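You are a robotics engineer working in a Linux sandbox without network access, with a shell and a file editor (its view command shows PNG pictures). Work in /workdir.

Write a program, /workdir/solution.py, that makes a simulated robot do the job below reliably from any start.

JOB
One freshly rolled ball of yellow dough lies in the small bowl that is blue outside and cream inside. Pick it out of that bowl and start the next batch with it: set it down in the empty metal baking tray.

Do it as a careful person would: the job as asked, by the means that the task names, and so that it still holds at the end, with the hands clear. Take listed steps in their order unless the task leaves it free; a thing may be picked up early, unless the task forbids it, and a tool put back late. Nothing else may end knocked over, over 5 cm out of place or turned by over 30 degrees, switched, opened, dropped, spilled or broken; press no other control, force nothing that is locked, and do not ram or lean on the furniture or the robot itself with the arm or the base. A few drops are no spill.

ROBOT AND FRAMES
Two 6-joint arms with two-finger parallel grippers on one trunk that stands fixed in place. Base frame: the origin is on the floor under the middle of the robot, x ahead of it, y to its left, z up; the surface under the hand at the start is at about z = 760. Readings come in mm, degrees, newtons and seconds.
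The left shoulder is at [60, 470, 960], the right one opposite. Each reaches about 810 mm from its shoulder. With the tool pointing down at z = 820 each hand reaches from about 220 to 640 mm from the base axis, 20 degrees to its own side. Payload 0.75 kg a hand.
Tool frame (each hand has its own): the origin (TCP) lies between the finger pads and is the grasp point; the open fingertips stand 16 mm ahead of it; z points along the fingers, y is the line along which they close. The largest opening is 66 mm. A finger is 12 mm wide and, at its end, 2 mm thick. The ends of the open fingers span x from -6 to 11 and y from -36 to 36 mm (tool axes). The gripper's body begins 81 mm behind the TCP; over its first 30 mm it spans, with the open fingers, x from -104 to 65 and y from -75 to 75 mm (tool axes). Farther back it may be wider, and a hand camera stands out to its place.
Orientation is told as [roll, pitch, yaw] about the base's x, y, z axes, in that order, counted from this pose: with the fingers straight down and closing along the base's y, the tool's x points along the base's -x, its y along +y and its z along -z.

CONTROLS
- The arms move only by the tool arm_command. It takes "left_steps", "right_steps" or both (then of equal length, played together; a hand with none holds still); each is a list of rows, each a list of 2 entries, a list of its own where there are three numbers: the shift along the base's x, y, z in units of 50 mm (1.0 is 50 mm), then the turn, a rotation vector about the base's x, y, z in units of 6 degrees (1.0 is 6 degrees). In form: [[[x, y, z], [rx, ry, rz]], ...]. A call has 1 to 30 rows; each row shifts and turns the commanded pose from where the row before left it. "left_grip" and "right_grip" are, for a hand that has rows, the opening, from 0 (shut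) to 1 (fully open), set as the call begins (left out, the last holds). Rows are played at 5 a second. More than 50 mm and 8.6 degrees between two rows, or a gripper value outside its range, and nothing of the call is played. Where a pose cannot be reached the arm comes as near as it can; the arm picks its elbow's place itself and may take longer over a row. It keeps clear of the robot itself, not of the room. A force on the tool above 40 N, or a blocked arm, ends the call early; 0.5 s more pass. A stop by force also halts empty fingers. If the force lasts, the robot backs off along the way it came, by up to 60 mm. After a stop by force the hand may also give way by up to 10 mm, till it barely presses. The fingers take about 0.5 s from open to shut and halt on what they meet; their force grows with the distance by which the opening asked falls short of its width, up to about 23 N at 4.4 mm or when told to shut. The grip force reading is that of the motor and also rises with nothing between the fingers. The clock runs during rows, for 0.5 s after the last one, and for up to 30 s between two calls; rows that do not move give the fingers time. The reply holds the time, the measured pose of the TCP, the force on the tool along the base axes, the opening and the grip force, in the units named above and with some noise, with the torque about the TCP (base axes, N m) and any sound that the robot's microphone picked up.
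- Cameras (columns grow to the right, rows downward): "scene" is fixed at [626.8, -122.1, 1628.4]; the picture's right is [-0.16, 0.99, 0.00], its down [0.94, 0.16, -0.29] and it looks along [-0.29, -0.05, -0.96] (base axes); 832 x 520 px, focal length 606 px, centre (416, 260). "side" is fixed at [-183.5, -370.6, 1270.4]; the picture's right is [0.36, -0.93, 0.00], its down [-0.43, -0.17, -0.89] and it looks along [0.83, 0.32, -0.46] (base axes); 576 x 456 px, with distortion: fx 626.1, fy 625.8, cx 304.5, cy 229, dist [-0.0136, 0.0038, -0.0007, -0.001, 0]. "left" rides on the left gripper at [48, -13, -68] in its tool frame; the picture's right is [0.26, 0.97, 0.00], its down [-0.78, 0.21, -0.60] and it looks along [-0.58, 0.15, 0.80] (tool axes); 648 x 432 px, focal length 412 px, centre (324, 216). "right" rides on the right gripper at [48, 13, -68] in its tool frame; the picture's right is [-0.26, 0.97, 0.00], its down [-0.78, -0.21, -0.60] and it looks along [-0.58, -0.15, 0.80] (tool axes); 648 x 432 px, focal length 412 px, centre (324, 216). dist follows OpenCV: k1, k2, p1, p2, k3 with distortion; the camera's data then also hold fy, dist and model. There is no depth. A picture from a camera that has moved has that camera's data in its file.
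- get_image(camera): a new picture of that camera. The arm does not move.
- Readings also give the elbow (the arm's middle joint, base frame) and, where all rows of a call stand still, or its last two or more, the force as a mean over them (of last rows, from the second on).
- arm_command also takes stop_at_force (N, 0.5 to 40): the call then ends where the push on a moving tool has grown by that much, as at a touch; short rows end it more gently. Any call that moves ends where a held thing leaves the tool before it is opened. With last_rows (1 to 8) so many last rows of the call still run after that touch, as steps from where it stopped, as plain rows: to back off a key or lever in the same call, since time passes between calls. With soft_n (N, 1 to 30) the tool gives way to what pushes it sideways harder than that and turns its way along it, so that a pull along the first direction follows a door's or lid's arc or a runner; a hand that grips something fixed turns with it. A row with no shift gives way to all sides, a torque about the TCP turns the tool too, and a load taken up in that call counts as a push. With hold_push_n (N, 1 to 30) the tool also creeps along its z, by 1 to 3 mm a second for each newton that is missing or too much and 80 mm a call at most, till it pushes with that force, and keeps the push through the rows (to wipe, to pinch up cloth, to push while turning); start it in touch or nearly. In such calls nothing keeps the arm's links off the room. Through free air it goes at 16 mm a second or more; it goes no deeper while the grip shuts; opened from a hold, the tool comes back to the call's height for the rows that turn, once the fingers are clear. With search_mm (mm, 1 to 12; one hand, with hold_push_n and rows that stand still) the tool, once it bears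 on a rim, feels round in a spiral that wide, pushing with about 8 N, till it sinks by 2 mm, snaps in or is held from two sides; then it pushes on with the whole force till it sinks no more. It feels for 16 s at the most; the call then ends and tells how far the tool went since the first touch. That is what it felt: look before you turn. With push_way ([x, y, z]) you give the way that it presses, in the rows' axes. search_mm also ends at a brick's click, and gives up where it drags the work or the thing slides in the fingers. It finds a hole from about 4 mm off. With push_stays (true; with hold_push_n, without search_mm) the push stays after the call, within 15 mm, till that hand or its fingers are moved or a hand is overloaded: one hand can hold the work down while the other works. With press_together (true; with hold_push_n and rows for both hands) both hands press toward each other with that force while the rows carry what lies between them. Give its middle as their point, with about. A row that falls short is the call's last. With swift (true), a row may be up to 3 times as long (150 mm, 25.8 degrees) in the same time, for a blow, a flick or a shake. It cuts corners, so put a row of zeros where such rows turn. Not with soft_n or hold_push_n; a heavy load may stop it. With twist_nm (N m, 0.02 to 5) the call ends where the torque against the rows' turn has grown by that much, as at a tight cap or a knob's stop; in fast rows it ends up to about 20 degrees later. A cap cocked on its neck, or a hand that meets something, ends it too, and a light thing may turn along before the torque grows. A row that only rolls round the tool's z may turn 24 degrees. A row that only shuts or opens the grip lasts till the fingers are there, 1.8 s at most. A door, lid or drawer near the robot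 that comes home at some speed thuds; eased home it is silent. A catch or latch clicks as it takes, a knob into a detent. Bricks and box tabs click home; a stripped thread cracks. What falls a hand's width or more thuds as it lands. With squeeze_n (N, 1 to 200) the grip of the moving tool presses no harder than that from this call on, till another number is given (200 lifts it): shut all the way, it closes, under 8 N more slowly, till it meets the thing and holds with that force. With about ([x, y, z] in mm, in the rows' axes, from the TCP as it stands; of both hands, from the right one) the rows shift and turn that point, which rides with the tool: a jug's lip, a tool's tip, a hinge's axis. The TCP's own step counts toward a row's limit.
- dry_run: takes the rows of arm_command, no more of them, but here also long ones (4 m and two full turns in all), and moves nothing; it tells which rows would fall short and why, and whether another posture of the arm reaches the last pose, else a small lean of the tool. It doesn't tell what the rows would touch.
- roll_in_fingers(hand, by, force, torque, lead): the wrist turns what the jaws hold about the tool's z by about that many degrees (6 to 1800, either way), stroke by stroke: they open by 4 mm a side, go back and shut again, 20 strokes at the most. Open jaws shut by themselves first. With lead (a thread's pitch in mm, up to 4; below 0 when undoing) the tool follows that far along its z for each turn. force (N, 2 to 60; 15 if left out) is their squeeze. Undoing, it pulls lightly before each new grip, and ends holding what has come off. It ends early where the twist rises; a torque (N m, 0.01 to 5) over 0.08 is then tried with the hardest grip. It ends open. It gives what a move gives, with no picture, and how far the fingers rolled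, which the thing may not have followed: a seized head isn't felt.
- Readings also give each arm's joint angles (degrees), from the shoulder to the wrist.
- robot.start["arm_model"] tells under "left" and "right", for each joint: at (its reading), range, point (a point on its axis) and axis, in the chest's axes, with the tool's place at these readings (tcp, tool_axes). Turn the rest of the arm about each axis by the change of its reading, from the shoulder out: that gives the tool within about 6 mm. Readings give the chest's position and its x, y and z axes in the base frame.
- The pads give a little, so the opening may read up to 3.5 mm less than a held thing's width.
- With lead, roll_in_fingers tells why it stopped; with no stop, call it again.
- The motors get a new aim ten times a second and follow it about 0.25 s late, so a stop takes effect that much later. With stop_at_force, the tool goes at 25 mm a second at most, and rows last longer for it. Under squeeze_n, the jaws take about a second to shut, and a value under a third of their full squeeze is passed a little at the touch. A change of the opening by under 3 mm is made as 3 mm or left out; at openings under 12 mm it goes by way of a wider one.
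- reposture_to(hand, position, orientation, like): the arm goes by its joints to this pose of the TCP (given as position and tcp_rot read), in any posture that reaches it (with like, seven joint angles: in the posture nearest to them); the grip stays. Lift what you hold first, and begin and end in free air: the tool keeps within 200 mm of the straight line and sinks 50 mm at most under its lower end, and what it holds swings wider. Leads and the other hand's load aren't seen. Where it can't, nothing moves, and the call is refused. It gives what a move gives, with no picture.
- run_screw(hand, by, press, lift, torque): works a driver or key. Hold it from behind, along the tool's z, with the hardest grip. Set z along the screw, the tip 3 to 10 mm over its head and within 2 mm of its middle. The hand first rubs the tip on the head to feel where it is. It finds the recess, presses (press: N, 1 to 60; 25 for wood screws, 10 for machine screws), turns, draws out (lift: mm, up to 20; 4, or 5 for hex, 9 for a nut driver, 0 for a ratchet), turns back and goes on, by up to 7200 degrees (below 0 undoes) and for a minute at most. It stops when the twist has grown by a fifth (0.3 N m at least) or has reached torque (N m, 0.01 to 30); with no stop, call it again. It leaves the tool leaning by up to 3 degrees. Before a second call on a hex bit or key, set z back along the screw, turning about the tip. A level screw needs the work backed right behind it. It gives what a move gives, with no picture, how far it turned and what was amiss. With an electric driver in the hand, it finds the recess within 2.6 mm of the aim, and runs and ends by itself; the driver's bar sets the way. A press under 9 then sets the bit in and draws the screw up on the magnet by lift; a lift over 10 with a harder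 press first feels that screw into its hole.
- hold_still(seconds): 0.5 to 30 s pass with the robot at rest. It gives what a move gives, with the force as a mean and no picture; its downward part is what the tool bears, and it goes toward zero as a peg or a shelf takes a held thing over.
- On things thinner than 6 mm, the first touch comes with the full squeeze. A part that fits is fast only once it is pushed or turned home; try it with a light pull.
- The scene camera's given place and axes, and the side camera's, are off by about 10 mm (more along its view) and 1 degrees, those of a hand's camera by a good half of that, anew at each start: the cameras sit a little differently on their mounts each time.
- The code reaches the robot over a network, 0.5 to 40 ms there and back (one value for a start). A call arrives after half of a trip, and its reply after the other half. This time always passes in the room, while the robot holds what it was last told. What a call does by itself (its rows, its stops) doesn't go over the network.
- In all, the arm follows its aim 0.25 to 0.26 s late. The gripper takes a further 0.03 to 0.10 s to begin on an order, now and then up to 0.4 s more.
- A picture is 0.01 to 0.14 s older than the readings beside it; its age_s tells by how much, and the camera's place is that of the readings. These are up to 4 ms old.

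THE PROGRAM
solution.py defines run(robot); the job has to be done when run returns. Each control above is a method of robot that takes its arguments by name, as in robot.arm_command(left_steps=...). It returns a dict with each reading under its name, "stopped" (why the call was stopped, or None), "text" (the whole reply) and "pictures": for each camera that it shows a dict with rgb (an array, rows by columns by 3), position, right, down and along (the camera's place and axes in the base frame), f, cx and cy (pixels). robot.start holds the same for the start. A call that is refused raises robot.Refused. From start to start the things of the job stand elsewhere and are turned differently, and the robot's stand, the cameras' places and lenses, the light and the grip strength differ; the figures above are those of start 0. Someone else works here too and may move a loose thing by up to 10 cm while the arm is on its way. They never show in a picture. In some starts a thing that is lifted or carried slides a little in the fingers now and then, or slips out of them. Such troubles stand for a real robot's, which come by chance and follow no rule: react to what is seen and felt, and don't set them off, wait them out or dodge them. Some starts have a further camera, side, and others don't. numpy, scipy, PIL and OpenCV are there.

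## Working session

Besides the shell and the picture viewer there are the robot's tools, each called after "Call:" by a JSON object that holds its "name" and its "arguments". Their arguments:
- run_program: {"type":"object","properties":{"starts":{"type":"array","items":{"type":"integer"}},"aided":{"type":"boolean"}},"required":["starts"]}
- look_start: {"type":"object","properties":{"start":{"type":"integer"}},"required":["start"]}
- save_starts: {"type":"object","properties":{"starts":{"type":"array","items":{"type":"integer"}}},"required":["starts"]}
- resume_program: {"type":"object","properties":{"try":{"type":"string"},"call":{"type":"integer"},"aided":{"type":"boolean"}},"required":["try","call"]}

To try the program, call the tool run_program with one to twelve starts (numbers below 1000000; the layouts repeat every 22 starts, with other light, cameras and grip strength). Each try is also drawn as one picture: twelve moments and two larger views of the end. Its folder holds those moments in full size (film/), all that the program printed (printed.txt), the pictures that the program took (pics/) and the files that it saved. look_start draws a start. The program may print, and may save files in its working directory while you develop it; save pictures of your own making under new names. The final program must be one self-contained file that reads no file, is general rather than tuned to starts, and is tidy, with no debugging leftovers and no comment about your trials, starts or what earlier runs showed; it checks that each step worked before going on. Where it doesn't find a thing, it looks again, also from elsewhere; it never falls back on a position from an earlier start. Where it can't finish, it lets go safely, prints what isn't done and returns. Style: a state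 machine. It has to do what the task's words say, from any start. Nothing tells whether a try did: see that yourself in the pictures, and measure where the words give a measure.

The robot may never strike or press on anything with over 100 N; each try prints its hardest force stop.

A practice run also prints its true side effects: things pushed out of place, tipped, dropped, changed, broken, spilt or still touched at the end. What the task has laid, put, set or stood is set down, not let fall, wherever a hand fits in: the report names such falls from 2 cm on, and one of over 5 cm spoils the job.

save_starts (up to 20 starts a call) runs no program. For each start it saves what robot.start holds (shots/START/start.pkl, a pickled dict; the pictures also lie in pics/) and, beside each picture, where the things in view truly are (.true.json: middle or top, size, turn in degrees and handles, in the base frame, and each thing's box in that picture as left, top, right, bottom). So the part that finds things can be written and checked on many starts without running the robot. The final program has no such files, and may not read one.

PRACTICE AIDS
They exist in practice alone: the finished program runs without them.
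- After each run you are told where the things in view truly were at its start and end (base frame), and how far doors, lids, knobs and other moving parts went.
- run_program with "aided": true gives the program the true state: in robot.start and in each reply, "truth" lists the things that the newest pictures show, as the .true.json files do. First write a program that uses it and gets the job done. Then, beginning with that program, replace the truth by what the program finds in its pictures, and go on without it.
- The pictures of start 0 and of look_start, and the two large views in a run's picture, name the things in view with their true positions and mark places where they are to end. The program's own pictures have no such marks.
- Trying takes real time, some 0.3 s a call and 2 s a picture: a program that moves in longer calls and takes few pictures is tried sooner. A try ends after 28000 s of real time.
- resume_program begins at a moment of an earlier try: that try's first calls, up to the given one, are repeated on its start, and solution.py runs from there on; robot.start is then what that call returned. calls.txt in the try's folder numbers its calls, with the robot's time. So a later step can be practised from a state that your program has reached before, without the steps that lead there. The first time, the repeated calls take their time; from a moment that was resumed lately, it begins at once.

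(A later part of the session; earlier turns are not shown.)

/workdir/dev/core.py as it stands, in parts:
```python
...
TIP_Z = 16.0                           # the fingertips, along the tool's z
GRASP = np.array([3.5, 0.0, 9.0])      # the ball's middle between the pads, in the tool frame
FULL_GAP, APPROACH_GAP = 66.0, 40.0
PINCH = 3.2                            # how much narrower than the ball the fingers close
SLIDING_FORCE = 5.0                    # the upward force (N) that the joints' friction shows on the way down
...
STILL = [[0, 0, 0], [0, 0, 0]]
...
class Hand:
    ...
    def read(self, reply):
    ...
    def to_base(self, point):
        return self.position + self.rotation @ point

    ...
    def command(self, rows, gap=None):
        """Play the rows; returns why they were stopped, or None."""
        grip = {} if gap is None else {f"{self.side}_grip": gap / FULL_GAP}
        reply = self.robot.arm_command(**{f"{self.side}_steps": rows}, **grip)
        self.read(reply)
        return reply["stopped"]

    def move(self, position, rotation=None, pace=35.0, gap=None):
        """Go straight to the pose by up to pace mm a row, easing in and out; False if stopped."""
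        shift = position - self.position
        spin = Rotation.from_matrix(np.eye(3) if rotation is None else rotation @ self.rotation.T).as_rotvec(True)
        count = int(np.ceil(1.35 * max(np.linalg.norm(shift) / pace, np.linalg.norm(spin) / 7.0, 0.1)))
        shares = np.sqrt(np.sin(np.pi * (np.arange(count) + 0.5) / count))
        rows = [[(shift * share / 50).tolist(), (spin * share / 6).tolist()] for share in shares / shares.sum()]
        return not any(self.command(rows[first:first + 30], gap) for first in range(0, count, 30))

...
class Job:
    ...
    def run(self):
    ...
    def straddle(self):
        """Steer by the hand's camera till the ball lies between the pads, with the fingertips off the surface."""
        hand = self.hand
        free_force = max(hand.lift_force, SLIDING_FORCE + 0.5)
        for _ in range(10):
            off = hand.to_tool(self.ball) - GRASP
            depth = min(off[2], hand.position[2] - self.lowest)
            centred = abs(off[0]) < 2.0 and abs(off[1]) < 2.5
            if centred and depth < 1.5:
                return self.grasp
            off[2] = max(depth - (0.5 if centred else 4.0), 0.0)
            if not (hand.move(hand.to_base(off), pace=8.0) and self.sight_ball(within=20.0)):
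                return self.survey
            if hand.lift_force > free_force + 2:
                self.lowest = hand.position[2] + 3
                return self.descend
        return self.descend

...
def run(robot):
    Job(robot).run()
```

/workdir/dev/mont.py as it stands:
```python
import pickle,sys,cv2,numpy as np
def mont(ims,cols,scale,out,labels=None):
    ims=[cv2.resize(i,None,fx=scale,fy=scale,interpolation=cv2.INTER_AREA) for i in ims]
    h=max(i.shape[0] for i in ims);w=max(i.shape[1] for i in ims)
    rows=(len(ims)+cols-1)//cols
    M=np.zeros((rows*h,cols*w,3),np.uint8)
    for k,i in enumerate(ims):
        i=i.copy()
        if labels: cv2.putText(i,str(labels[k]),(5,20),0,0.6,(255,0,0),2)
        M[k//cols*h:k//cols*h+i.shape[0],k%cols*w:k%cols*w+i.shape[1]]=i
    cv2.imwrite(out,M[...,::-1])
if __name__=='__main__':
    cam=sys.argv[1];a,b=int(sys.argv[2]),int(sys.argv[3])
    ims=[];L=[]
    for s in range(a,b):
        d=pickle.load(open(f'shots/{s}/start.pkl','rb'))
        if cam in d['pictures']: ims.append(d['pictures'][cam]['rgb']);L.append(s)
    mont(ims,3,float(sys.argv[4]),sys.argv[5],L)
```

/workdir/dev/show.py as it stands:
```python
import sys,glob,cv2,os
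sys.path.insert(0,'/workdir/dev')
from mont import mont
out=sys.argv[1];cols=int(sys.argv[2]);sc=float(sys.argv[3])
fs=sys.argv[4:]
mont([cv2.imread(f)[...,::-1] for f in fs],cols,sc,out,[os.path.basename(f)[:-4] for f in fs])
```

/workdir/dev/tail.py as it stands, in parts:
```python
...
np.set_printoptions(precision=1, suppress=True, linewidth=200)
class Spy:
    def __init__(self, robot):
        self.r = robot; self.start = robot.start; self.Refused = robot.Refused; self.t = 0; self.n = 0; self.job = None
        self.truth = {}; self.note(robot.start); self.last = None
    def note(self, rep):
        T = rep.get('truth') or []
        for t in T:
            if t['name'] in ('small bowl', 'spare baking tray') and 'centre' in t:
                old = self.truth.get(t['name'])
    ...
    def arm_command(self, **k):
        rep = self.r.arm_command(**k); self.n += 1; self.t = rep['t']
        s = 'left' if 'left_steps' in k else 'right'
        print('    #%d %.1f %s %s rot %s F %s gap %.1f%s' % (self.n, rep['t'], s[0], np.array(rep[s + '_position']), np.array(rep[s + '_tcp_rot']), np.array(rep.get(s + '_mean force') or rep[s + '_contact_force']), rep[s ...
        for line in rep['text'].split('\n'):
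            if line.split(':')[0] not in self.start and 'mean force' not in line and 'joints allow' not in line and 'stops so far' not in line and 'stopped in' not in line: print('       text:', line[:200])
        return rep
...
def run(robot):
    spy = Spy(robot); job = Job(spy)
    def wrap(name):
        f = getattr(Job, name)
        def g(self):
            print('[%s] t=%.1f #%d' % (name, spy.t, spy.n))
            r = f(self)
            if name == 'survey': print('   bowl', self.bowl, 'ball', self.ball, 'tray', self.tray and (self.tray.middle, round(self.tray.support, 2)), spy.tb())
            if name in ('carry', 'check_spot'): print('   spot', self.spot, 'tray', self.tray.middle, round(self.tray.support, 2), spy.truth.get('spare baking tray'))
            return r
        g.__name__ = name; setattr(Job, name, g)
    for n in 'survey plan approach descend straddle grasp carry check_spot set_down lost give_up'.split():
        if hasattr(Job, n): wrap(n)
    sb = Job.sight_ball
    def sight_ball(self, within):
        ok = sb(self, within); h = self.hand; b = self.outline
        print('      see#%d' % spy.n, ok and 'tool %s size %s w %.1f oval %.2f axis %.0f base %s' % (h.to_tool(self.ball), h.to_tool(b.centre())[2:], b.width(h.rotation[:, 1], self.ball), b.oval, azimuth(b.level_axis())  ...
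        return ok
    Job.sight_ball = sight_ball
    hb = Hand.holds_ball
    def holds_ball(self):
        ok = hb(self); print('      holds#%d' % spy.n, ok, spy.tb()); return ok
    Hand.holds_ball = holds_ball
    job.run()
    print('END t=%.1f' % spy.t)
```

```bash
cd /workdir && cut -c1-200 runs/009_start9/printed.txt | head -98; cut -c1-200 runs/009_start6/printed.txt | sed -n '10,36p;56,80p'
```

```text
[survey] t=0.0 #0
    #1 3.0 r [ 271.5 -423.4 1008.7] rot [0.8 0.2 0.2] F [12.6  3.   3.6] gap 66.0
    #2 4.4 l [273.7 418.4 997.8] rot [-0.1  0.1  0.1] F [11.3 -2.8  1.1] gap 66.0
   bowl [402. -52. 827.] ball [400.6 -55.3 773. ] tray (array([549.7, 265.5]), 0.63) T [400. -40. 778.] top+13 ext [28. 25.]
[plan] t=4.4 #3
[approach] t=4.4 #3
    #4 10.5 r [375.8 -87.6 907. ] rot [ 0.5 -0.2 49.8] F [-13.4 -16.5  -3. ] gap 66.0
      see#5 tool [-55.3   2.9 131.1] size [133.1] w 26.1 oval 1.10 axis 6 base [408.7 -42.4 776.1] T [400. -40. 778.] top+13 ext [28. 25.]
[descend] t=10.5 #5
    #6 12.6 r [410.6 -40.4 854.9] rot [ 0.1 -1.  50.8] F [-16.1 -21.4  -2. ] gap 40.0
      see#7 tool [ 4.   4.9 78.5] size [80.2] w 26.0 oval 1.12 axis 6 base [405.  -39.2 776.3] T [400. -40. 778.] top+13 ext [28. 25.]
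    #8 14.1 r [408.8 -33.1 815.7] rot [ 0.1 -1.5 51.3] F [2.7 2.5 5.5] gap 40.0
      see#9 tool [ 9.   1.7 38.9] size [40.3] w 26.1 oval 1.13 axis 5 base [402.5 -38.2 776.6] T [400. -40. 778.] top+13 ext [28. 25.]
[straddle] t=14.1 #9
    #10 15.7 r [404.2 -36.3 789.3] rot [ 0.1 -1.5 51.3] F [4.9 3.9 5.4] gap 40.0
      see#11 tool [ 3.9  1.7 12.8] size [14.3] w 25.9 oval 1.12 axis 6 base [400.6 -38.  776.4] T [400. -40. 778.] top+13 ext [28. 25.]
    #12 16.7 r [401.9 -35.3 785.7] rot [-0.1 -1.5 51.2] F [1.7 1.6 5.2] gap 40.0
      see#13 tool [ 3.2 -0.2  9.1] size [10.5] w 26.0 oval 1.12 axis 4 base [400.2 -37.8 776.5] T [400. -40. 778.] top+13 ext [28. 25.]
[grasp] t=16.7 #13
    #14 18.0 r [401.1 -35.3 783. ] rot [-0.3 -1.6 51.3] F [ 9.8 11.7  4. ] gap 30.0
    #15 23.9 r [400.3 -36.5 782.8] rot [-0.4 -1.1 51.4] F [-3.8 -5.6  1.8] gap 23.2
    #16 25.7 r [398.8 -37.9 859.6] rot [-0.5  1.4 51.3] F [-1.5 -2.3 -8. ] gap 23.2
    #17 26.6 r [398.9 -37.8 885.1] rot [-0.5  1.4 51.3] F [-1.7 -1.5 -8.8] gap 23.2
      holds#18 True T [397. -42. 880.] top+14 ext [27. 25.]
[carry] t=26.6 #18
    #20 30.7 r [287.8  39.3 884.6] rot [ 0.2 -3.5 65.9] F [ 4.5  8.6 -2.3] gap 23.2
    #21 32.4 r [287.9  44.4 843.2] rot [ 0.1 -5.6 66.2] F [2.6 5.  5.6] gap 23.2
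      holds#22 True T [287.  40. 838.] top+13 ext [26. 24.]
   spot [286.  40. 829.] tray [549.7 265.5] 0.63 [545.0, 286.0, 774.0]
[check_spot] t=32.4 #22
   spot [286.  40. 829.] tray [549.7 265.5] 0.62 [545.0, 286.0, 774.0]
[set_down] t=32.4 #23
    #24 35.9 r [287.3  42.8 791.7] rot [ 0.1 -5.4 66.4] F [ 0.1 -1.3  4.5] gap 23.2
    #25 37.1 r [287.   42.5 789.6] rot [ 0.  -5.3 66.4] F [1.2 1.5 4.9] gap 23.2
    #26 38.2 r [287.1  42.4 786.9] rot [ 0.  -5.3 66.4] F [1.3 1.4 4.9] gap 23.2
    #27 39.4 r [287.5  42.9 785.9] rot [ 0.  -5.5 66.4] F [2.5 4.8 4.9] gap 23.2
    #28 40.5 r [286.8  42.  780.4] rot [ 0.  -5.2 66.4] F [-1.2 -3.6  5.1] gap 23.2
    #29 41.7 r [287.3  42.6 779.2] rot [ 0.  -5.3 66.4] F [0.5 0.5 5.5] gap 23.2
    #30 42.8 r [286.8  41.7 775.1] rot [ 0.  -5.  66.4] F [-4.1 -9.9  5.6] gap 23.2
    #31 44.0 r [286.8  41.8 775.1] rot [ 0.  -5.  66.4] F [-2.1 -5.3  8. ] gap 23.0
    #32 45.1 r [286.8  41.7 775.1] rot [ 0.  -5.  66.3] F [2.3 5.3 4. ] gap 23.0
    #33 46.5 r [283.9  43.  775.4] rot [ 0.3 -5.  66.4] F [1.4 5.8 4. ] gap 31.8
[survey] t=46.5 #33
    #34 48.0 r [282.5  36.7 861.6] rot [ 0.1 -2.5 66.5] F [-1.2 -1.3 -8.4] gap 32.0
    #35 48.8 r [283.6  38.8 884.2] rot [ 0.1 -2.5 66.5] F [-0.9 -2.1 -7.9] gap 32.0
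    #36 52.4 r [ 275.  -416.5 1029.3] rot [-0.2 -2.7  0.1] F [10.6  4.2  2.8] gap 66.0
   bowl [398. -50. 827.] ball [291.7  25.3 773. ] tray (array([549.7, 265.5]), 0.63) T [287.  38. 770.] top+13 ext [26. 24.]
[plan] t=52.4 #37
[approach] t=52.4 #37
    #38 58.0 l [270.5  66.3 914.2] rot [ -0.5  -0.1 -62. ] F [-7.3 15.1  0.9] gap 66.0
      see#39 tool [-26.2   4.  143.9] size [143.6] w 27.5 oval 1.10 axis 39 base [285.3  44.2 770.3] T [287.  38. 770.] top+13 ext [26. 24.]
[descend] t=58.0 #39
    #40 60.2 l [285.5  41.5 849.4] rot [  0.2   0.5 -62.7] F [-7.7 14.2  2.6] gap 40.0
      see#41 tool [ 0.3  1.4 78.2] size [77.] w 27.6 oval 1.10 axis 37 base [286.5  43.1 771.2] T [287.  38. 770.] top+13 ext [26. 24.]
    #42 61.6 l [291.1  35.2 808.2] rot [  0.   -0.8 -62.4] F [ 0.8 -3.4  5.5] gap 40.0
      see#43 tool [ 8.7  0.  36.9] size [35.7] w 27.8 oval 1.10 axis 39 base [287.3  42.4 771.2] T [287.  38. 770.] top+13 ext [26. 24.]
[straddle] t=61.6 #43
    #44 63.2 l [289.4  38.6 785. ] rot [  0.   -0.8 -62.3] F [ 1.4 -2.9  7. ] gap 40.0
      see#45 tool [ 4.   0.2 13.8] size [12.7] w 27.8 oval 1.11 axis 41 base [287.8  42.1 771.1] T [287.  38. 770.] top+13 ext [26. 24.]
    #46 64.1 l [289.2  39.5 779.9] rot [  0.   -0.6 -62.3] F [-1.8  0.8  4.9] gap 40.0
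      see#47 tool [3.  0.1 8.8] size [7.7] w 27.9 oval 1.11 axis 41 base [287.9  42.1 771.1] T [287.  38. 770.] top+13 ext [26. 24.]
[grasp] t=64.1 #47
    #48 65.3 l [288.3  41.3 777.6] rot [ -0.1  -0.4 -62.3] F [ 2.7 -6.1  2.9] gap 32.0
    #49 67.4 l [287.6  41.2 777.9] rot [  0.   -0.5 -62.3] F [ 2.2 -6.   3.8] gap 25.6
    #50 69.2 l [285.4  47.  817.1] rot [ -0.1   1.6 -62.1] F [ 1.8 -4.  -8.6] gap 24.6
    #51 70.2 l [285.9  46.1 835.1] rot [ -0.1   1.7 -62.1] F [-0.3 -0.2 -7.9] gap 24.6
      holds#53 False T [287.  36. 773.] top+11 ext [23. 26.]
[lost] t=70.2 #53
[survey] t=70.2 #53
    #54 71.3 l [287.5  44.2 885.8] rot [ -0.1   1.6 -62.1] F [ 0.9 -0.5 -8.3] gap 24.6
    #55 74.2 l [ 271.9  415.4 1020.9] rot [ 0.4 -1.7  0. ] F [ 9.2 -3.2  0.4] gap 65.6
   bowl [398. -50. 827.] ball [291.3  22.8 773. ] tray (array([549.7, 265.5]), 0.61) T [287.  36. 773.] top+11 ext [23. 26.]
[plan] t=74.2 #56
[approach] t=74.2 #56
    #57 79.5 l [275.3  59.3 913. ] rot [ -0.4  -0.7 -62.4] F [-7.8 15.5 -2.1] gap 65.6
      see#58 tool [-19.    1.6 144. ] size [144.7] w 26.4 oval 1.04 axis 56 base [285.5  41.2 769.3] T [287.  36. 773.] top+11 ext [23. 26.]
[descend] t=79.5 #58
    #59 81.3 l [285.2  40.7 847.1] rot [ -0.2   0.8 -62.7] F [-8.6 14.5  2.9] gap 39.6
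      see#60 tool [-2.1  1.6 76.3] size [75.4] w 26.7 oval 1.04 axis 55 base [286.9  40.4 770.8] T [287.  36. 773.] top+11 ext [23. 26.]
    #61 82.7 l [291.   32.6 807.4] rot [  0.3  -0.5 -62. ] F [ 0.3 -0.7  5.5] gap 39.6
      see#62 tool [ 8.1  0.3 36.3] size [35.2] w 26.8 oval 1.04 axis 54 base [287.8  39.8 771.1] T [287.  36. 773.] top+11 ext [23. 26.]
[straddle] t=82.7 #62
    #63 84.4 l [289.1  36.5 784.5] rot [  0.3  -0.6 -62. ] F [ 1.  -2.4  5.5] gap 39.6
      see#64 tool [ 2.9  1.  13.4] size [12.2] w 27.0 oval 1.04 axis 53 base [288.7  39.4 771.1] T [287.  36. 773.] top+11 ext [23. 26.]
    #65 85.2 l [288.5  37.6 779.4] rot [  0.3  -0.3 -62. ] F [-2.2  4.6  4.8] gap 39.6
      see#66 tool [1.5 1.1 8.3] size [7.2] w 27.0 oval 1.04 axis 53 base [288.8  39.4 771.1] T [287.  36. 773.] top+11 ext [23. 26.]
[grasp] t=85.2 #66
    #67 86.5 l [289.3  37.1 779. ] rot [  0.3  -0.6 -61.9] F [ 0.5 -1.5  3.2] gap 30.6
    #68 87.6 l [289.1  37.1 778.8] rot [  0.2  -0.5 -61.9] F [-2.2  2.7  2.5] gap 23.6
    #69 89.0 l [285.5  44.6 817.2] rot [  0.2   1.9 -61.8] F [-0.4  0.1 -8.4] gap 23.6
    #70 89.9 l [286.   43.7 837.8] rot [  0.2   2.  -61.8] F [ 0.   0.1 -9.2] gap 23.6
      holds#71 True T [283.  43. 830.] top+12 ext [26. 26.]
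[carry] t=89.9 #71
    #73 92.7 l [286.9  42.5 876.2] rot [  0.2   2.  -61.8] F [-0.4 -1.6 -8.4] gap 23.6
    #74 96.6 l [555.9 258.6 896.8] rot [  0.3  -2.6 -23. ] F [-20.2   8.1  -2.5] gap 23.6
    #75 98.6 l [555.9 264.9 824.7] rot [ -0.1  -0.1 -22.2] F [-1.8 -0.2  5.3] gap 23.6
      holds#76 True T [554. 264. 818.] top+12 ext [23. 18.]
   spot [555.3 265.7 829. ] tray [555.3 265.7] 0.57 [545.0, 286.0, 774.0]
    #6 12.8 r [397.5 -28.8 855.7] rot [ 0.  -1.1 52.8] F [-16.5 -20.2  -1.4] gap 40.0
      see#7 tool [ 7.2 -3.1 77.2] size [76.9] w 26.5 oval 1.12 axis 6 base [396.5 -35.3 778.4] T [400. -40. 778.] top+13 ext [28. 25.]
    #8 14.2 r [397.8 -28.9 816.2] rot [ 0.  -1.6 52.8] F [3.7 5.6 5.4] gap 40.0
      see#9 tool [ 8.1 -4.3 38. ] size [38.] w 26.3 oval 1.11 axis 7 base [397.  -37.1 778. ] T [400. -40. 778.] top+13 ext [28. 25.]
[straddle] t=14.2 #9
    #10 15.7 r [399.1 -33.7 790.1] rot [ 0.  -1.6 52.8] F [2.8 5.  5.4] gap 40.0
      see#11 tool [ 4.6 -1.7 12. ] size [12.] w 26.5 oval 1.11 axis 4 base [397.9 -38.1 778. ] T [400. -40. 778.] top+13 ext [28. 25.]
    #12 16.5 r [399.7 -35.9 787.5] rot [ 0.  -1.5 52.8] F [3.6 6.6 5.7] gap 40.0
      see#13 tool [3.  0.1 9.2] size [9.] w 26.7 oval 1.11 axis 3 base [398.  -38.  778.2] T [400. -40. 778.] top+13 ext [28. 25.]
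[grasp] t=16.5 #13
    #14 17.7 r [399.9 -36.5 786.5] rot [ 0.  -1.5 52.8] F [12.2 17.1  4.9] gap 31.0
    #15 19.0 r [398.8 -36.1 786.3] rot [ 0.1 -1.5 52.8] F [3.7 6.6 3.1] gap 23.2
    #16 20.8 r [398.6 -41.1 862.2] rot [ 0.2  1.2 52.8] F [-0.9 -2.8 -8.4] gap 23.0
    #17 21.8 r [398.8 -40.9 884.6] rot [ 0.2  1.2 52.8] F [ 0.1  0.2 -8.4] gap 23.0
      holds#18 True T [400. -45. 875.] top+14 ext [28. 25.]
[carry] t=21.8 #18
    #20 25.3 r [284.7  40.6 887.4] rot [ 0.  -3.8 66.3] F [ -5.9 -13.5  -5.5] gap 23.0
    #21 27.0 r [277.8  43.  834.3] rot [-0.1 -4.4 66.9] F [ -7.4 -19.8   0.1] gap 23.0
      holds#22 True T [281.  39. 824.] top+13 ext [25. 25.]
   spot [280.  42. 829.] tray [551.1 297.5] 0.82 [546.0, 291.0, 774.0]
[check_spot] t=27.0 #22
   spot [280.  42. 829.] tray [551.1 297.5] 0.79 [546.0, 291.0, 774.0]
[set_down] t=27.0 #23
    #24 30.6 r [279.1  46.6 795.1] rot [-0.1 -4.7 66.9] F [1.2 5.1 5. ] gap 23.0
    #25 31.8 r [278.9  46.  793. ] rot [-0.1 -4.6 66.9] F [0.2 0.1 4.6] gap 23.0
    #26 32.9 r [278.8  46.4 791.1] rot [-0.1 -4.7 66.9] F [2.3 5.5 4.9] gap 23.0
    #27 34.0 r [278.8  46.  787.8] rot [-0.1 -4.8 66.9] F [2.5 5.5 5. ] gap 23.0
      see#43 tool [ 6.3  1.7 37.1] size [37.] w 27.5 oval 1.10 axis 29 base [285.2  49.6 770.1] T [281.  41. 770.] top+13 ext [26. 23.]
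[straddle] t=55.2 #43
    #44 56.8 l [288.1  46.6 782.8] rot [  0.   -0.5 -62.4] F [ 0.4 -3.4  5.2] gap 40.0
      see#45 tool [ 4.  -2.4 12.8] size [12.8] w 27.6 oval 1.11 axis 31 base [284.2  48.9 770. ] T [281.  41. 770.] top+13 ext [26. 23.]
    #46 57.5 l [287.5  47.6 779.7] rot [  0.   -0.5 -62.4] F [ 1.8 -3.6  6.1] gap 40.0
      see#47 tool [ 2.6 -2.7  9.8] size [10.] w 27.6 oval 1.11 axis 31 base [283.9  48.6 769.8] T [281.  41. 770.] top+13 ext [26. 23.]
    #48 58.3 l [284.7  47.1 777.8] rot [  0.   -0.4 -62.5] F [-1.   3.6  4.9] gap 40.0
      see#49 tool [ 1.5 -0.1  8. ] size [8.1] w 27.5 oval 1.11 axis 32 base [283.9  48.3 769.8] T [281.  41. 770.] top+13 ext [26. 23.]
    #50 59.1 l [284.5  46.9 776. ] rot [  0.   -0.1 -62.5] F [-8.1 16.1  4.1] gap 40.0
      see#51 tool [ 1.4 -0.   6.2] size [6.3] w 27.5 oval 1.11 axis 32 base [283.8  48.1 769.8] T [281.  41. 770.] top+13 ext [26. 23.]
    #52 59.9 l [285.1  45.6 776. ] rot [  0.    0.  -62.3] F [-7.8 17.   6.2] gap 40.0
      see#53 tool [2.7 0.3 6.1] size [6.2] w 27.5 oval 1.11 axis 32 base [284.1  48.1 769.9] T [281.  41. 770.] top+13 ext [26. 23.]
[grasp] t=59.9 #53
    #54 61.1 l [285.7  44.2 776.9] rot [  0.1  -0.2 -62.2] F [-7.  15.   2.5] gap 32.0
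    #55 62.4 l [285.6  43.6 777.4] rot [ -0.1  -0.2 -62.1] F [-6.5 12.7  2.5] gap 24.0
    #56 63.8 l [282.6  48.6 817.1] rot [ -0.1   2.1 -62.2] F [-0.6  0.3 -8.6] gap 24.0
    #57 64.7 l [283.5  47.5 836.9] rot [ -0.1   2.1 -62.2] F [-1.   0.7 -8.8] gap 24.0
      holds#58 True T [278.  44. 829.] top+14 ext [23. 25.]
[carry] t=64.7 #58
    #60 67.7 l [284.3  45.8 878.4] rot [ -0.1   2.1 -62.2] F [ 0.1  0.2 -9.5] gap 24.0
    #61 71.8 l [550.  291.6 896.1] rot [  0.2  -2.2 -19.9] F [-20.4   7.3  -2.4] gap 24.0
    #62 73.8 l [552.9 295.9 824.9] rot [  0.1  -0.8 -19.2] F [ 3.6 -1.6  5. ] gap 24.0
      holds#63 True T [551. 294. 817.] top+14 ext [21. 22.]
   spot [551.1 297.5 829. ] tray [551.1 297.5] 0.83 [546.0, 291.0, 774.0]
[check_spot] t=73.8 #63
```

```bash
cd /workdir && F=""; for s in 1 5 6 9; do F="$F $(ls runs/009_start$s/pics/*_left.png runs/009_start$s/pics/*_right.png | sort | tail -3 | tr '\n' ' ')"; done; python3 dev/show.py /tmp/m.png 3 0.6 $F
```

```text
(no output)
```

View /tmp/m.png

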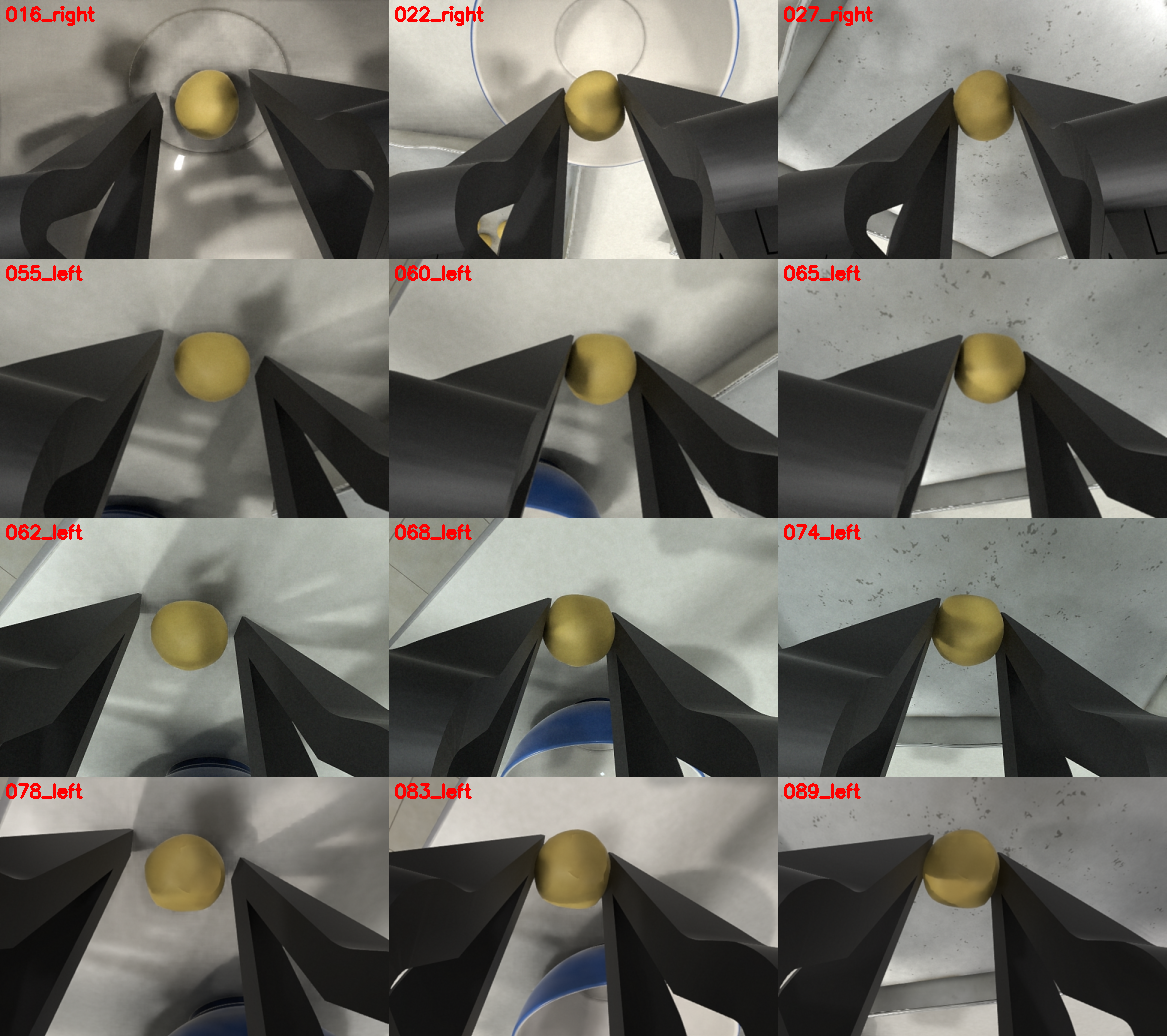

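```bash
cd /workdir && python3 - <<'EOF'
p='dev/core.py'; s=open(p).read()
def rep(old,new):
    global s
    assert s.count(old)==1,(old,s.count(old)); s=s.replace(old,new)
rep("PINCH = 3.2 ","PINCH = 3.5 ")
rep("GRASP = np.array([3.5, 0.0, 9.0]) ","GRASP = np.array([3.5, 0.0, 9.3]) ")
rep('''    def move(self, position, rotation=None, pace=35.0, gap=None):
        """Go straight to the pose by up to pace mm a row, easing in and out; False if stopped."""''',
'''    def move(self, position, rotation=None, pace=35.0, gap=None, rest=0):
        """Go straight to the pose by up to pace mm a row and rest for so many rows; False if stopped."""''')
rep('''        return not any(self.command(rows[first:first + 30], gap) for first in range(0, count, 30))''',
'''        rows += [STILL] * rest
        return not any(self.command(rows[first:first + 30], gap) for first in range(0, len(rows), 30))''')
rep("hand.move(hand.to_base(off), pace=8.0)","hand.move(hand.to_base(off), pace=8.0, rest=3)")
rep("if centred and depth < 1.5:","if centred and depth < 1.3:")
open(p,'w').write(s)

p='dev/tail.py'; s=open(p).read()
rep("class Spy:","""import builtins
LOG = []; STATES = []
def print(*a):
    line = ' '.join(map(str, a)); LOG.append(line)
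    if line.startswith('['): STATES.append(line[1:line.index(']')][:4])
    elif 'MOVED' in line or 'STOP' in line or 'one' in line[:8]: STATES.append('<' + ' '.join(line.split())[:130] + '>')
class Spy:""")
rep("""    job.run()
    print('END t=%.1f' % spy.t)""","""    try: job.run()
    finally:
        open('log.txt', 'w').write('\\n'.join(LOG) + '\\n'); builtins.print(' '.join(STATES))""")
rep("' STOP ' + str(rep['stopped'])","' STOP ' + str(rep['stopped'])[16:]")
open(p,'w').write(s)
EOF
cat dev/core.py dev/tail.py > solution.py
```

```text
(no output)
```

Call:
{"name": "run_program", "arguments": {"starts": [8,10,11,12,13,15,16,17,18,19,20,21], "aided": true}}

```text
start 8: the program ran to its end; ended at 43 s after 35 calls; force stops 0; side effects: none; picture: runs/010_start8/film.png
truly, at the start (base frame, mm): dough ball middle [400.0, -340.0, 778.0]; spare baking tray top [541.0, -47.0, 763.0], turned -85.0 degrees; small bowl middle [400.0, -340.0, 794.0], turned -90.0 degrees; dough ball middle [614.0, -553.0, 773.0]; dough ball middle [650.0, -366.0, 774.0]; dough ball middle [662.0, -410.0, 773.0]; spare baking tray middle [541.0, -47.0, 774.0], turned -85.0 degrees; dough ball middle [661.0, -461.0, 774.0]; dough ball middle [661.0, -505.0, 772.0]; tray of dough balls middle [666.0, -475.0, 774.0], turned -87.0 degrees; dough ball middle [661.0, -556.0, 774.0]; dough ball middle [697.0, -406.0, 772.0]; dough ball middle [699.0, -367.0, 774.0]; dough ball middle [702.0, -447.0, 773.0]; dough ball middle [707.0, -503.0, 773.0]; dough ball middle [673.0, -603.0, 774.0]
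truly, at the end (base frame, mm): dough ball middle [492.0, -114.0, 772.0]; spare baking tray top [540.0, -45.0, 763.0], turned -85.0 degrees; small bowl middle [400.0, -340.0, 794.0], turned -90.0 degrees; dough ball middle [614.0, -553.0, 773.0]
surv plan appr desc stra gras carr chec set_ surv plan <Done: the dough ball lies in the empty baking tray.>

start 10: the program ran to its end; ended at 138 s after 99 calls; force stops 0; side effects: none; picture: runs/010_start10/film.png
truly, at the start (base frame, mm): dough ball middle [450.0, -90.0, 778.0]; spare baking tray top [591.0, 157.0, 763.0], turned -178.0 degrees; small bowl middle [450.0, -90.0, 794.0], turned -90.0 degrees; dough ball middle [664.0, -303.0, 773.0]; dough ball middle [700.0, -116.0, 774.0]; spare baking tray middle [591.0, 157.0, 774.0], turned -178.0 degrees; dough ball middle [712.0, -160.0, 773.0]; dough ball middle [711.0, -211.0, 774.0]; dough ball middle [711.0, -255.0, 772.0]; tray of dough balls middle [716.0, -225.0, 774.0], turned -87.0 degrees; dough ball middle [711.0, -306.0, 774.0]; dough ball middle [747.0, -156.0, 772.0]; dough ball middle [749.0, -117.0, 774.0]; dough ball middle [752.0, -197.0, 773.0]; dough ball middle [757.0, -253.0, 773.0]; dough ball middle [723.0, -353.0, 774.0]
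truly, at the end (base frame, mm): dough ball middle [560.0, 218.0, 772.0]; spare baking tray top [591.0, 160.0, 763.0], turned -178.0 degrees; small bowl middle [450.0, -90.0, 794.0], turned -90.0 degrees
surv plan appr desc stra gras carr chec set_ surv plan appr desc stra gras carr lost surv plan appr desc stra gras carr chec set_ surv plan <Done: the dough ball lies in the empty baking tray.>

start 11: the program ran to its end; ended at 101 s after 71 calls; force stops 0; side effects: none; picture: runs/010_start11/film.png
truly, at the start (base frame, mm): dough ball middle [400.0, -40.0, 778.0]; spare baking tray top [547.0, 229.0, 763.0], turned 180.0 degrees; small bowl middle [400.0, -40.0, 794.0], turned -90.0 degrees; spare baking tray middle [547.0, 229.0, 774.0], turned 180.0 degrees
truly, at the end (base frame, mm): dough ball middle [559.0, 229.0, 772.0]; spare baking tray top [547.0, 229.0, 763.0], turned 180.0 degrees; spare baking tray middle [547.0, 229.0, 774.0], turned 180.0 degrees; countertop oven timer dial middle [643.0, 659.0, 1025.0], turned to 0.0 degrees (shut 0.0, open 270.0)
truly, parts that move: countertop oven timer dial turns from 0 (shut) to 270 (open) degrees: 0 at the start, 0 to 0 on the way, 0 at the end
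surv plan appr desc stra gras carr chec set_ surv plan appr desc stra gras carr chec set_ surv plan <Done: the dough ball lies in the empty baking tray.>

start 12: the program ran to its end; ended at 119 s after 94 calls; force stops 0; side effects: none; picture: runs/010_start12/film.png
truly, at the start (base frame, mm): dough ball middle [400.0, -140.0, 778.0]; spare baking tray top [541.0, 128.0, 763.0], turned 95.0 degrees; spare baking tray middle [541.0, 128.0, 774.0], turned 95.0 degrees; small bowl middle [400.0, -140.0, 794.0], turned -90.0 degrees; dough ball middle [650.0, -166.0, 774.0]
truly, at the end (base frame, mm): dough ball middle [533.0, 160.0, 774.0]; spare baking tray top [541.0, 129.0, 763.0], turned 95.0 degrees; small bowl middle [400.0, -140.0, 794.0], turned -90.0 degrees; dough ball middle [614.0, -353.0, 773.0]
surv plan appr desc stra gras carr chec set_ surv plan appr desc stra gras lost surv plan appr desc stra gras carr chec set_ surv plan <Done: the dough ball lies in the empty baking tray.>

start 13: the program ran to its end; ended at 46 s after 35 calls; force stops 0; side effects: none; picture: runs/010_start13/film.png
truly, at the start (base frame, mm): dough ball middle [400.0, -340.0, 778.0]; spare baking tray top [570.0, 13.0, 763.0], turned -93.0 degrees; small bowl middle [400.0, -340.0, 794.0], turned -90.0 degrees; dough ball middle [614.0, -553.0, 773.0]; dough ball middle [650.0, -366.0, 774.0]; dough ball middle [662.0, -410.0, 773.0]; dough ball middle [661.0, -461.0, 774.0]; dough ball middle [661.0, -505.0, 772.0]; tray of dough balls middle [666.0, -475.0, 774.0], turned -87.0 degrees; dough ball middle [661.0, -556.0, 774.0]; dough ball middle [697.0, -406.0, 772.0]; dough ball middle [702.0, -447.0,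 773.0]; dough ball middle [699.0, -367.0, 774.0]; dough ball middle [707.0, -503.0, 773.0]; spare baking tray middle [570.0, 13.0, 774.0], turned -93.0 degrees; dough ball middle [673.0, -603.0, 774.0]
truly, at the end (base frame, mm): dough ball middle [520.0, -49.0, 773.0]; spare baking tray top [567.0, 11.0, 763.0], turned -93.0 degrees; small bowl middle [400.0, -340.0, 794.0], turned -90.0 degrees; countertop oven timer dial middle [643.0, 358.0, 1025.0], turned to 0.0 degrees (shut 0.0, open 270.0); dough ball middle [614.0, -553.0, 773.0]; countertop oven door middle [658.0, 639.0, 1083.0], turned to -0.0 degrees (shut 0.0, open 88.0)
truly, parts that move: countertop oven timer dial turns from 0 (shut) to 270 (open) degrees: 0 at the start, 0 to 0 on the way, 0 at the end; countertop oven door turns from 0 (shut) to 88 (open) degrees: -0 at the start, -0 to -0 on the way, -0 at the end
surv plan appr desc stra gras carr chec set_ surv plan <Done: the dough ball lies in the empty baking tray.>

start 15: the program ran to its end; ended at 135 s after 112 calls; force stops 0; side effects: none; picture: runs/010_start15/film.png
truly, at the start (base frame, mm): dough ball middle [400.0, -140.0, 778.0]; spare baking tray top [553.0, 132.0, 763.0], turned 89.0 degrees; small bowl middle [400.0, -140.0, 794.0], turned -90.0 degrees; spare baking tray middle [553.0, 132.0, 774.0], turned 89.0 degrees; dough ball middle [650.0, -166.0, 774.0]; dough ball middle [662.0, -210.0, 773.0]; dough ball middle [614.0, -353.0, 773.0]; dough ball middle [661.0, -261.0, 774.0]; dough ball middle [661.0, -305.0, 772.0]; tray of dough balls middle [666.0, -275.0, 774.0], turned -87.0 degrees; dough ball middle [697.0, -206.0, 772.0]; dough ball middle [699.0, -167.0, 774.0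]; dough ball middle [661.0, -356.0, 774.0]; dough ball middle [702.0, -247.0, 773.0]; dough ball middle [707.0, -303.0, 773.0]; dough ball middle [740.0, -160.0, 773.0]
truly, at the end (base frame, mm): dough ball middle [517.0, 151.0, 773.0]; spare baking tray top [553.0, 132.0, 763.0], turned 89.0 degrees; small bowl middle [400.0, -140.0, 794.0], turned -90.0 degrees; countertop oven timer dial middle [643.0, 558.0, 1025.0], turned to 0.0 degrees (shut 0.0, open 270.0); dough ball middle [614.0, -353.0, 773.0]
truly, parts that move: countertop oven timer dial turns from 0 (shut) to 270 (open) degrees: 0 at the start, 0 to 0 on the way, 0 at the end
surv plan appr desc stra gras lost surv plan appr desc stra gras lost surv plan appr desc stra gras carr chec set_ surv plan appr desc stra gras carr chec set_ surv plan <Done: the dough ball lies in the empty baking tray.>

start 16: the program ran to its end; ended at 98 s after 73 calls; force stops 0; side effects: none; picture: runs/010_start16/film.png
truly, at the start (base frame, mm): dough ball middle [400.0, -40.0, 778.0]; spare baking tray top [562.0, 313.0, 763.0], turned 0.0 degrees; small bowl middle [400.0, -40.0, 794.0], turned -90.0 degrees; spare baking tray middle [562.0, 313.0, 774.0], turned 0.0 degrees; dough ball middle [650.0, -66.0, 774.0]; dough ball middle [662.0, -110.0, 773.0]; dough ball middle [661.0, -161.0, 774.0]; dough ball middle [614.0, -253.0, 773.0]; tray of dough balls middle [666.0, -175.0, 774.0], turned -87.0 degrees; dough ball middle [661.0, -205.0, 772.0]; dough ball middle [699.0, -67.0, 774.0]; dough ball middle [697.0, -106.0, 772.0]; dough ball middle [702.0, -147.0, 773.0]; dough ball middle [661.0, -256.0, 774.0]; countertop oven timer dial middle [643.0, 658.0, 1025.0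], turned to 0.0 degrees (shut 0.0, open 270.0); dough ball middle [707.0, -203.0, 773.0]
truly, at the end (base frame, mm): dough ball middle [588.0, 310.0, 772.0]; spare baking tray top [562.0, 312.0, 763.0], turned 0.0 degrees; spare baking tray middle [562.0, 312.0, 774.0], turned 0.0 degrees; countertop oven timer dial middle [643.0, 658.0, 1025.0], turned to 0.0 degrees (shut 0.0, open 270.0)
truly, parts that move: countertop oven timer dial turns from 0 (shut) to 270 (open) degrees: 0 at the start, 0 to 0 on the way, 0 at the end; countertop oven temperature dial turns from 0 (shut) to 270 (open) degrees: 0 at the start, 0 to 0 on the way, 0 at the end
surv plan appr desc stra gras carr chec set_ surv plan appr desc stra gras carr chec set_ surv plan <Done: the dough ball lies in the empty baking tray.>

start 17: the program ran to its end; ended at 93 s after 70 calls; force stops 0; side effects: none; picture: runs/010_start17/film.png
truly, at the start (base frame, mm): dough ball middle [400.0, -140.0, 778.0]; spare baking tray top [546.0, 152.0, 763.0], turned 4.0 degrees; small bowl middle [400.0, -140.0, 794.0], turned -90.0 degrees; spare baking tray middle [546.0, 152.0, 774.0], turned 4.0 degrees; dough ball middle [650.0, -166.0, 774.0]; dough ball middle [662.0, -210.0, 773.0]; dough ball middle [661.0, -261.0, 774.0]; dough ball middle [614.0, -353.0, 773.0]; tray of dough balls middle [666.0, -275.0, 774.0], turned -87.0 degrees; dough ball middle [699.0, -167.0, 774.0]
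truly, at the end (base frame, mm): dough ball middle [521.0, 163.0, 772.0]; spare baking tray top [546.0, 152.0, 763.0], turned 4.0 degrees; small bowl middle [400.0, -140.0, 794.0], turned -90.0 degrees; dough ball middle [614.0, -353.0, 773.0]
surv plan appr desc stra gras carr chec set_ surv plan appr desc stra gras carr chec set_ surv plan <Done: the dough ball lies in the empty baking tray.>

start 18: the program ran to its end; ended at 99 s after 74 calls; force stops 0; side effects: none; picture: runs/010_start18/film.png
truly, at the start (base frame, mm): dough ball middle [400.0, -140.0, 778.0]; spare baking tray top [534.0, 237.0, 763.0], turned -166.0 degrees; small bowl middle [400.0, -140.0, 794.0], turned -90.0 degrees; spare baking tray middle [534.0, 237.0, 774.0], turned -166.0 degrees; dough ball middle [650.0, -166.0, 774.0]; dough ball middle [662.0, -209.0, 773.0]; dough ball middle [661.0, -261.0, 774.0]; dough ball middle [614.0, -352.0, 773.0]; dough ball middle [699.0, -167.0, 774.0]; tray of dough balls middle [666.0, -274.0, 774.0], turned -87.0 degrees; dough ball middle [697.0, -206.0, 772.0]; dough ball middle [661.0, -305.0, 772.0]
truly, at the end (base frame, mm): dough ball middle [543.0, 245.0, 771.0]; spare baking tray top [535.0, 239.0, 763.0], turned -166.0 degrees; countertop oven timer dial middle [643.0, 559.0, 1025.0], turned to 0.0 degrees (shut 0.0, open 270.0); small bowl middle [400.0, -140.0, 794.0], turned -90.0 degrees; spare baking tray middle [535.0, 239.0, 774.0], turned -166.0 degrees; dough ball middle [614.0, -352.0, 773.0]
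truly, parts that move: countertop oven timer dial turns from 0 (shut) to 270 (open) degrees: 0 at the start, 0 to 0 on the way, 0 at the end
surv plan appr desc stra gras carr chec set_ surv plan appr desc stra gras carr chec set_ surv plan <Done: the dough ball lies in the empty baking tray.>

start 19: the program ran to its end; ended at 45 s after 35 calls; force stops 0; side effects: none; picture: runs/010_start19/film.png
truly, at the start (base frame, mm): dough ball middle [400.0, -340.0, 778.0]; spare baking tray top [540.0, 21.0, 763.0], turned 14.0 degrees; small bowl middle [400.0, -340.0, 794.0], turned -90.0 degrees; spare baking tray middle [540.0, 21.0, 774.0], turned 14.0 degrees; dough ball middle [650.0, -366.0, 774.0]; dough ball middle [662.0, -409.0, 773.0]; dough ball middle [661.0, -461.0, 774.0]; dough ball middle [699.0, -367.0, 774.0]; dough ball middle [614.0, -552.0, 773.0]; dough ball middle [697.0, -406.0, 772.0]; tray of dough balls middle [666.0, -474.0, 774.0], turned -87.0 degrees; dough ball middle [661.0, -505.0, 772.0]; dough ball middle [702.0, -447.0, 773.0]; countertop oven timer dial middle [643.0, 358.0, 1025.0], turned to 0.0 degrees (shut 0.0, open 270.0)
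truly, at the end (base frame, mm): dough ball middle [496.0, -81.0, 772.0]; spare baking tray top [540.0, 21.0, 763.0], turned 14.0 degrees; small bowl middle [400.0, -340.0, 794.0], turned -90.0 degrees; countertop oven timer dial middle [643.0, 358.0, 1025.0], turned to 0.0 degrees (shut 0.0, open 270.0); dough ball middle [614.0, -552.0, 773.0]; countertop oven door middle [658.0, 639.0, 1083.0], turned to -0.0 degrees (shut 0.0, open 88.0)
truly, parts that move: countertop oven timer dial turns from 0 (shut) to 270 (open) degrees: 0 at the start, 0 to 0 on the way, 0 at the end; countertop oven door turns from 0 (shut) to 88 (open) degrees: -0 at the start, -0 to -0 on the way, -0 at the end
surv plan appr desc stra gras carr chec set_ surv plan <Done: the dough ball lies in the empty baking tray.>

start 20: the program ran to its end; ended at 94 s after 67 calls; force stops 0; side effects: none; picture: runs/010_start20/film.png
truly, at the start (base frame, mm): dough ball middle [400.0, -40.0, 778.0]; spare baking tray top [539.0, 337.0, 763.0], turned 76.0 degrees; spare baking tray middle [539.0, 337.0, 774.0], turned 76.0 degrees; small bowl middle [400.0, -40.0, 794.0], turned -90.0 degrees
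truly, at the end (base frame, mm): dough ball middle [515.0, 352.0, 772.0]; spare baking tray top [539.0, 337.0, 763.0], turned 76.0 degrees; spare baking tray middle [539.0, 337.0, 774.0], turned 76.0 degrees
surv plan appr desc stra gras carr chec set_ surv plan appr desc stra gras carr chec set_ surv plan <Done: the dough ball lies in the empty baking tray.>

start 21: the program ran to its end; ended at 94 s after 72 calls; force stops 0; side effects: none; picture: runs/010_start21/film.png
truly, at the start (base frame, mm): dough ball middle [400.0, -140.0, 778.0]; spare baking tray top [540.0, 128.0, 763.0], turned 3.0 degrees; small bowl middle [400.0, -140.0, 794.0], turned -90.0 degrees; spare baking tray middle [540.0, 128.0, 774.0], turned 3.0 degrees; dough ball middle [650.0, -166.0, 774.0]; dough ball middle [662.0, -210.0, 773.0]; dough ball middle [661.0, -261.0, 774.0]
truly, at the end (base frame, mm): dough ball middle [533.0, 154.0, 772.0]; spare baking tray top [540.0, 129.0, 763.0], turned 3.0 degrees; small bowl middle [400.0, -140.0, 794.0], turned -90.0 degrees; dough ball middle [614.0, -353.0, 773.0]
surv plan appr desc stra gras carr chec set_ surv plan appr desc stra gras carr chec set_ surv plan <Done: the dough ball lies in the empty baking tray.>
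```

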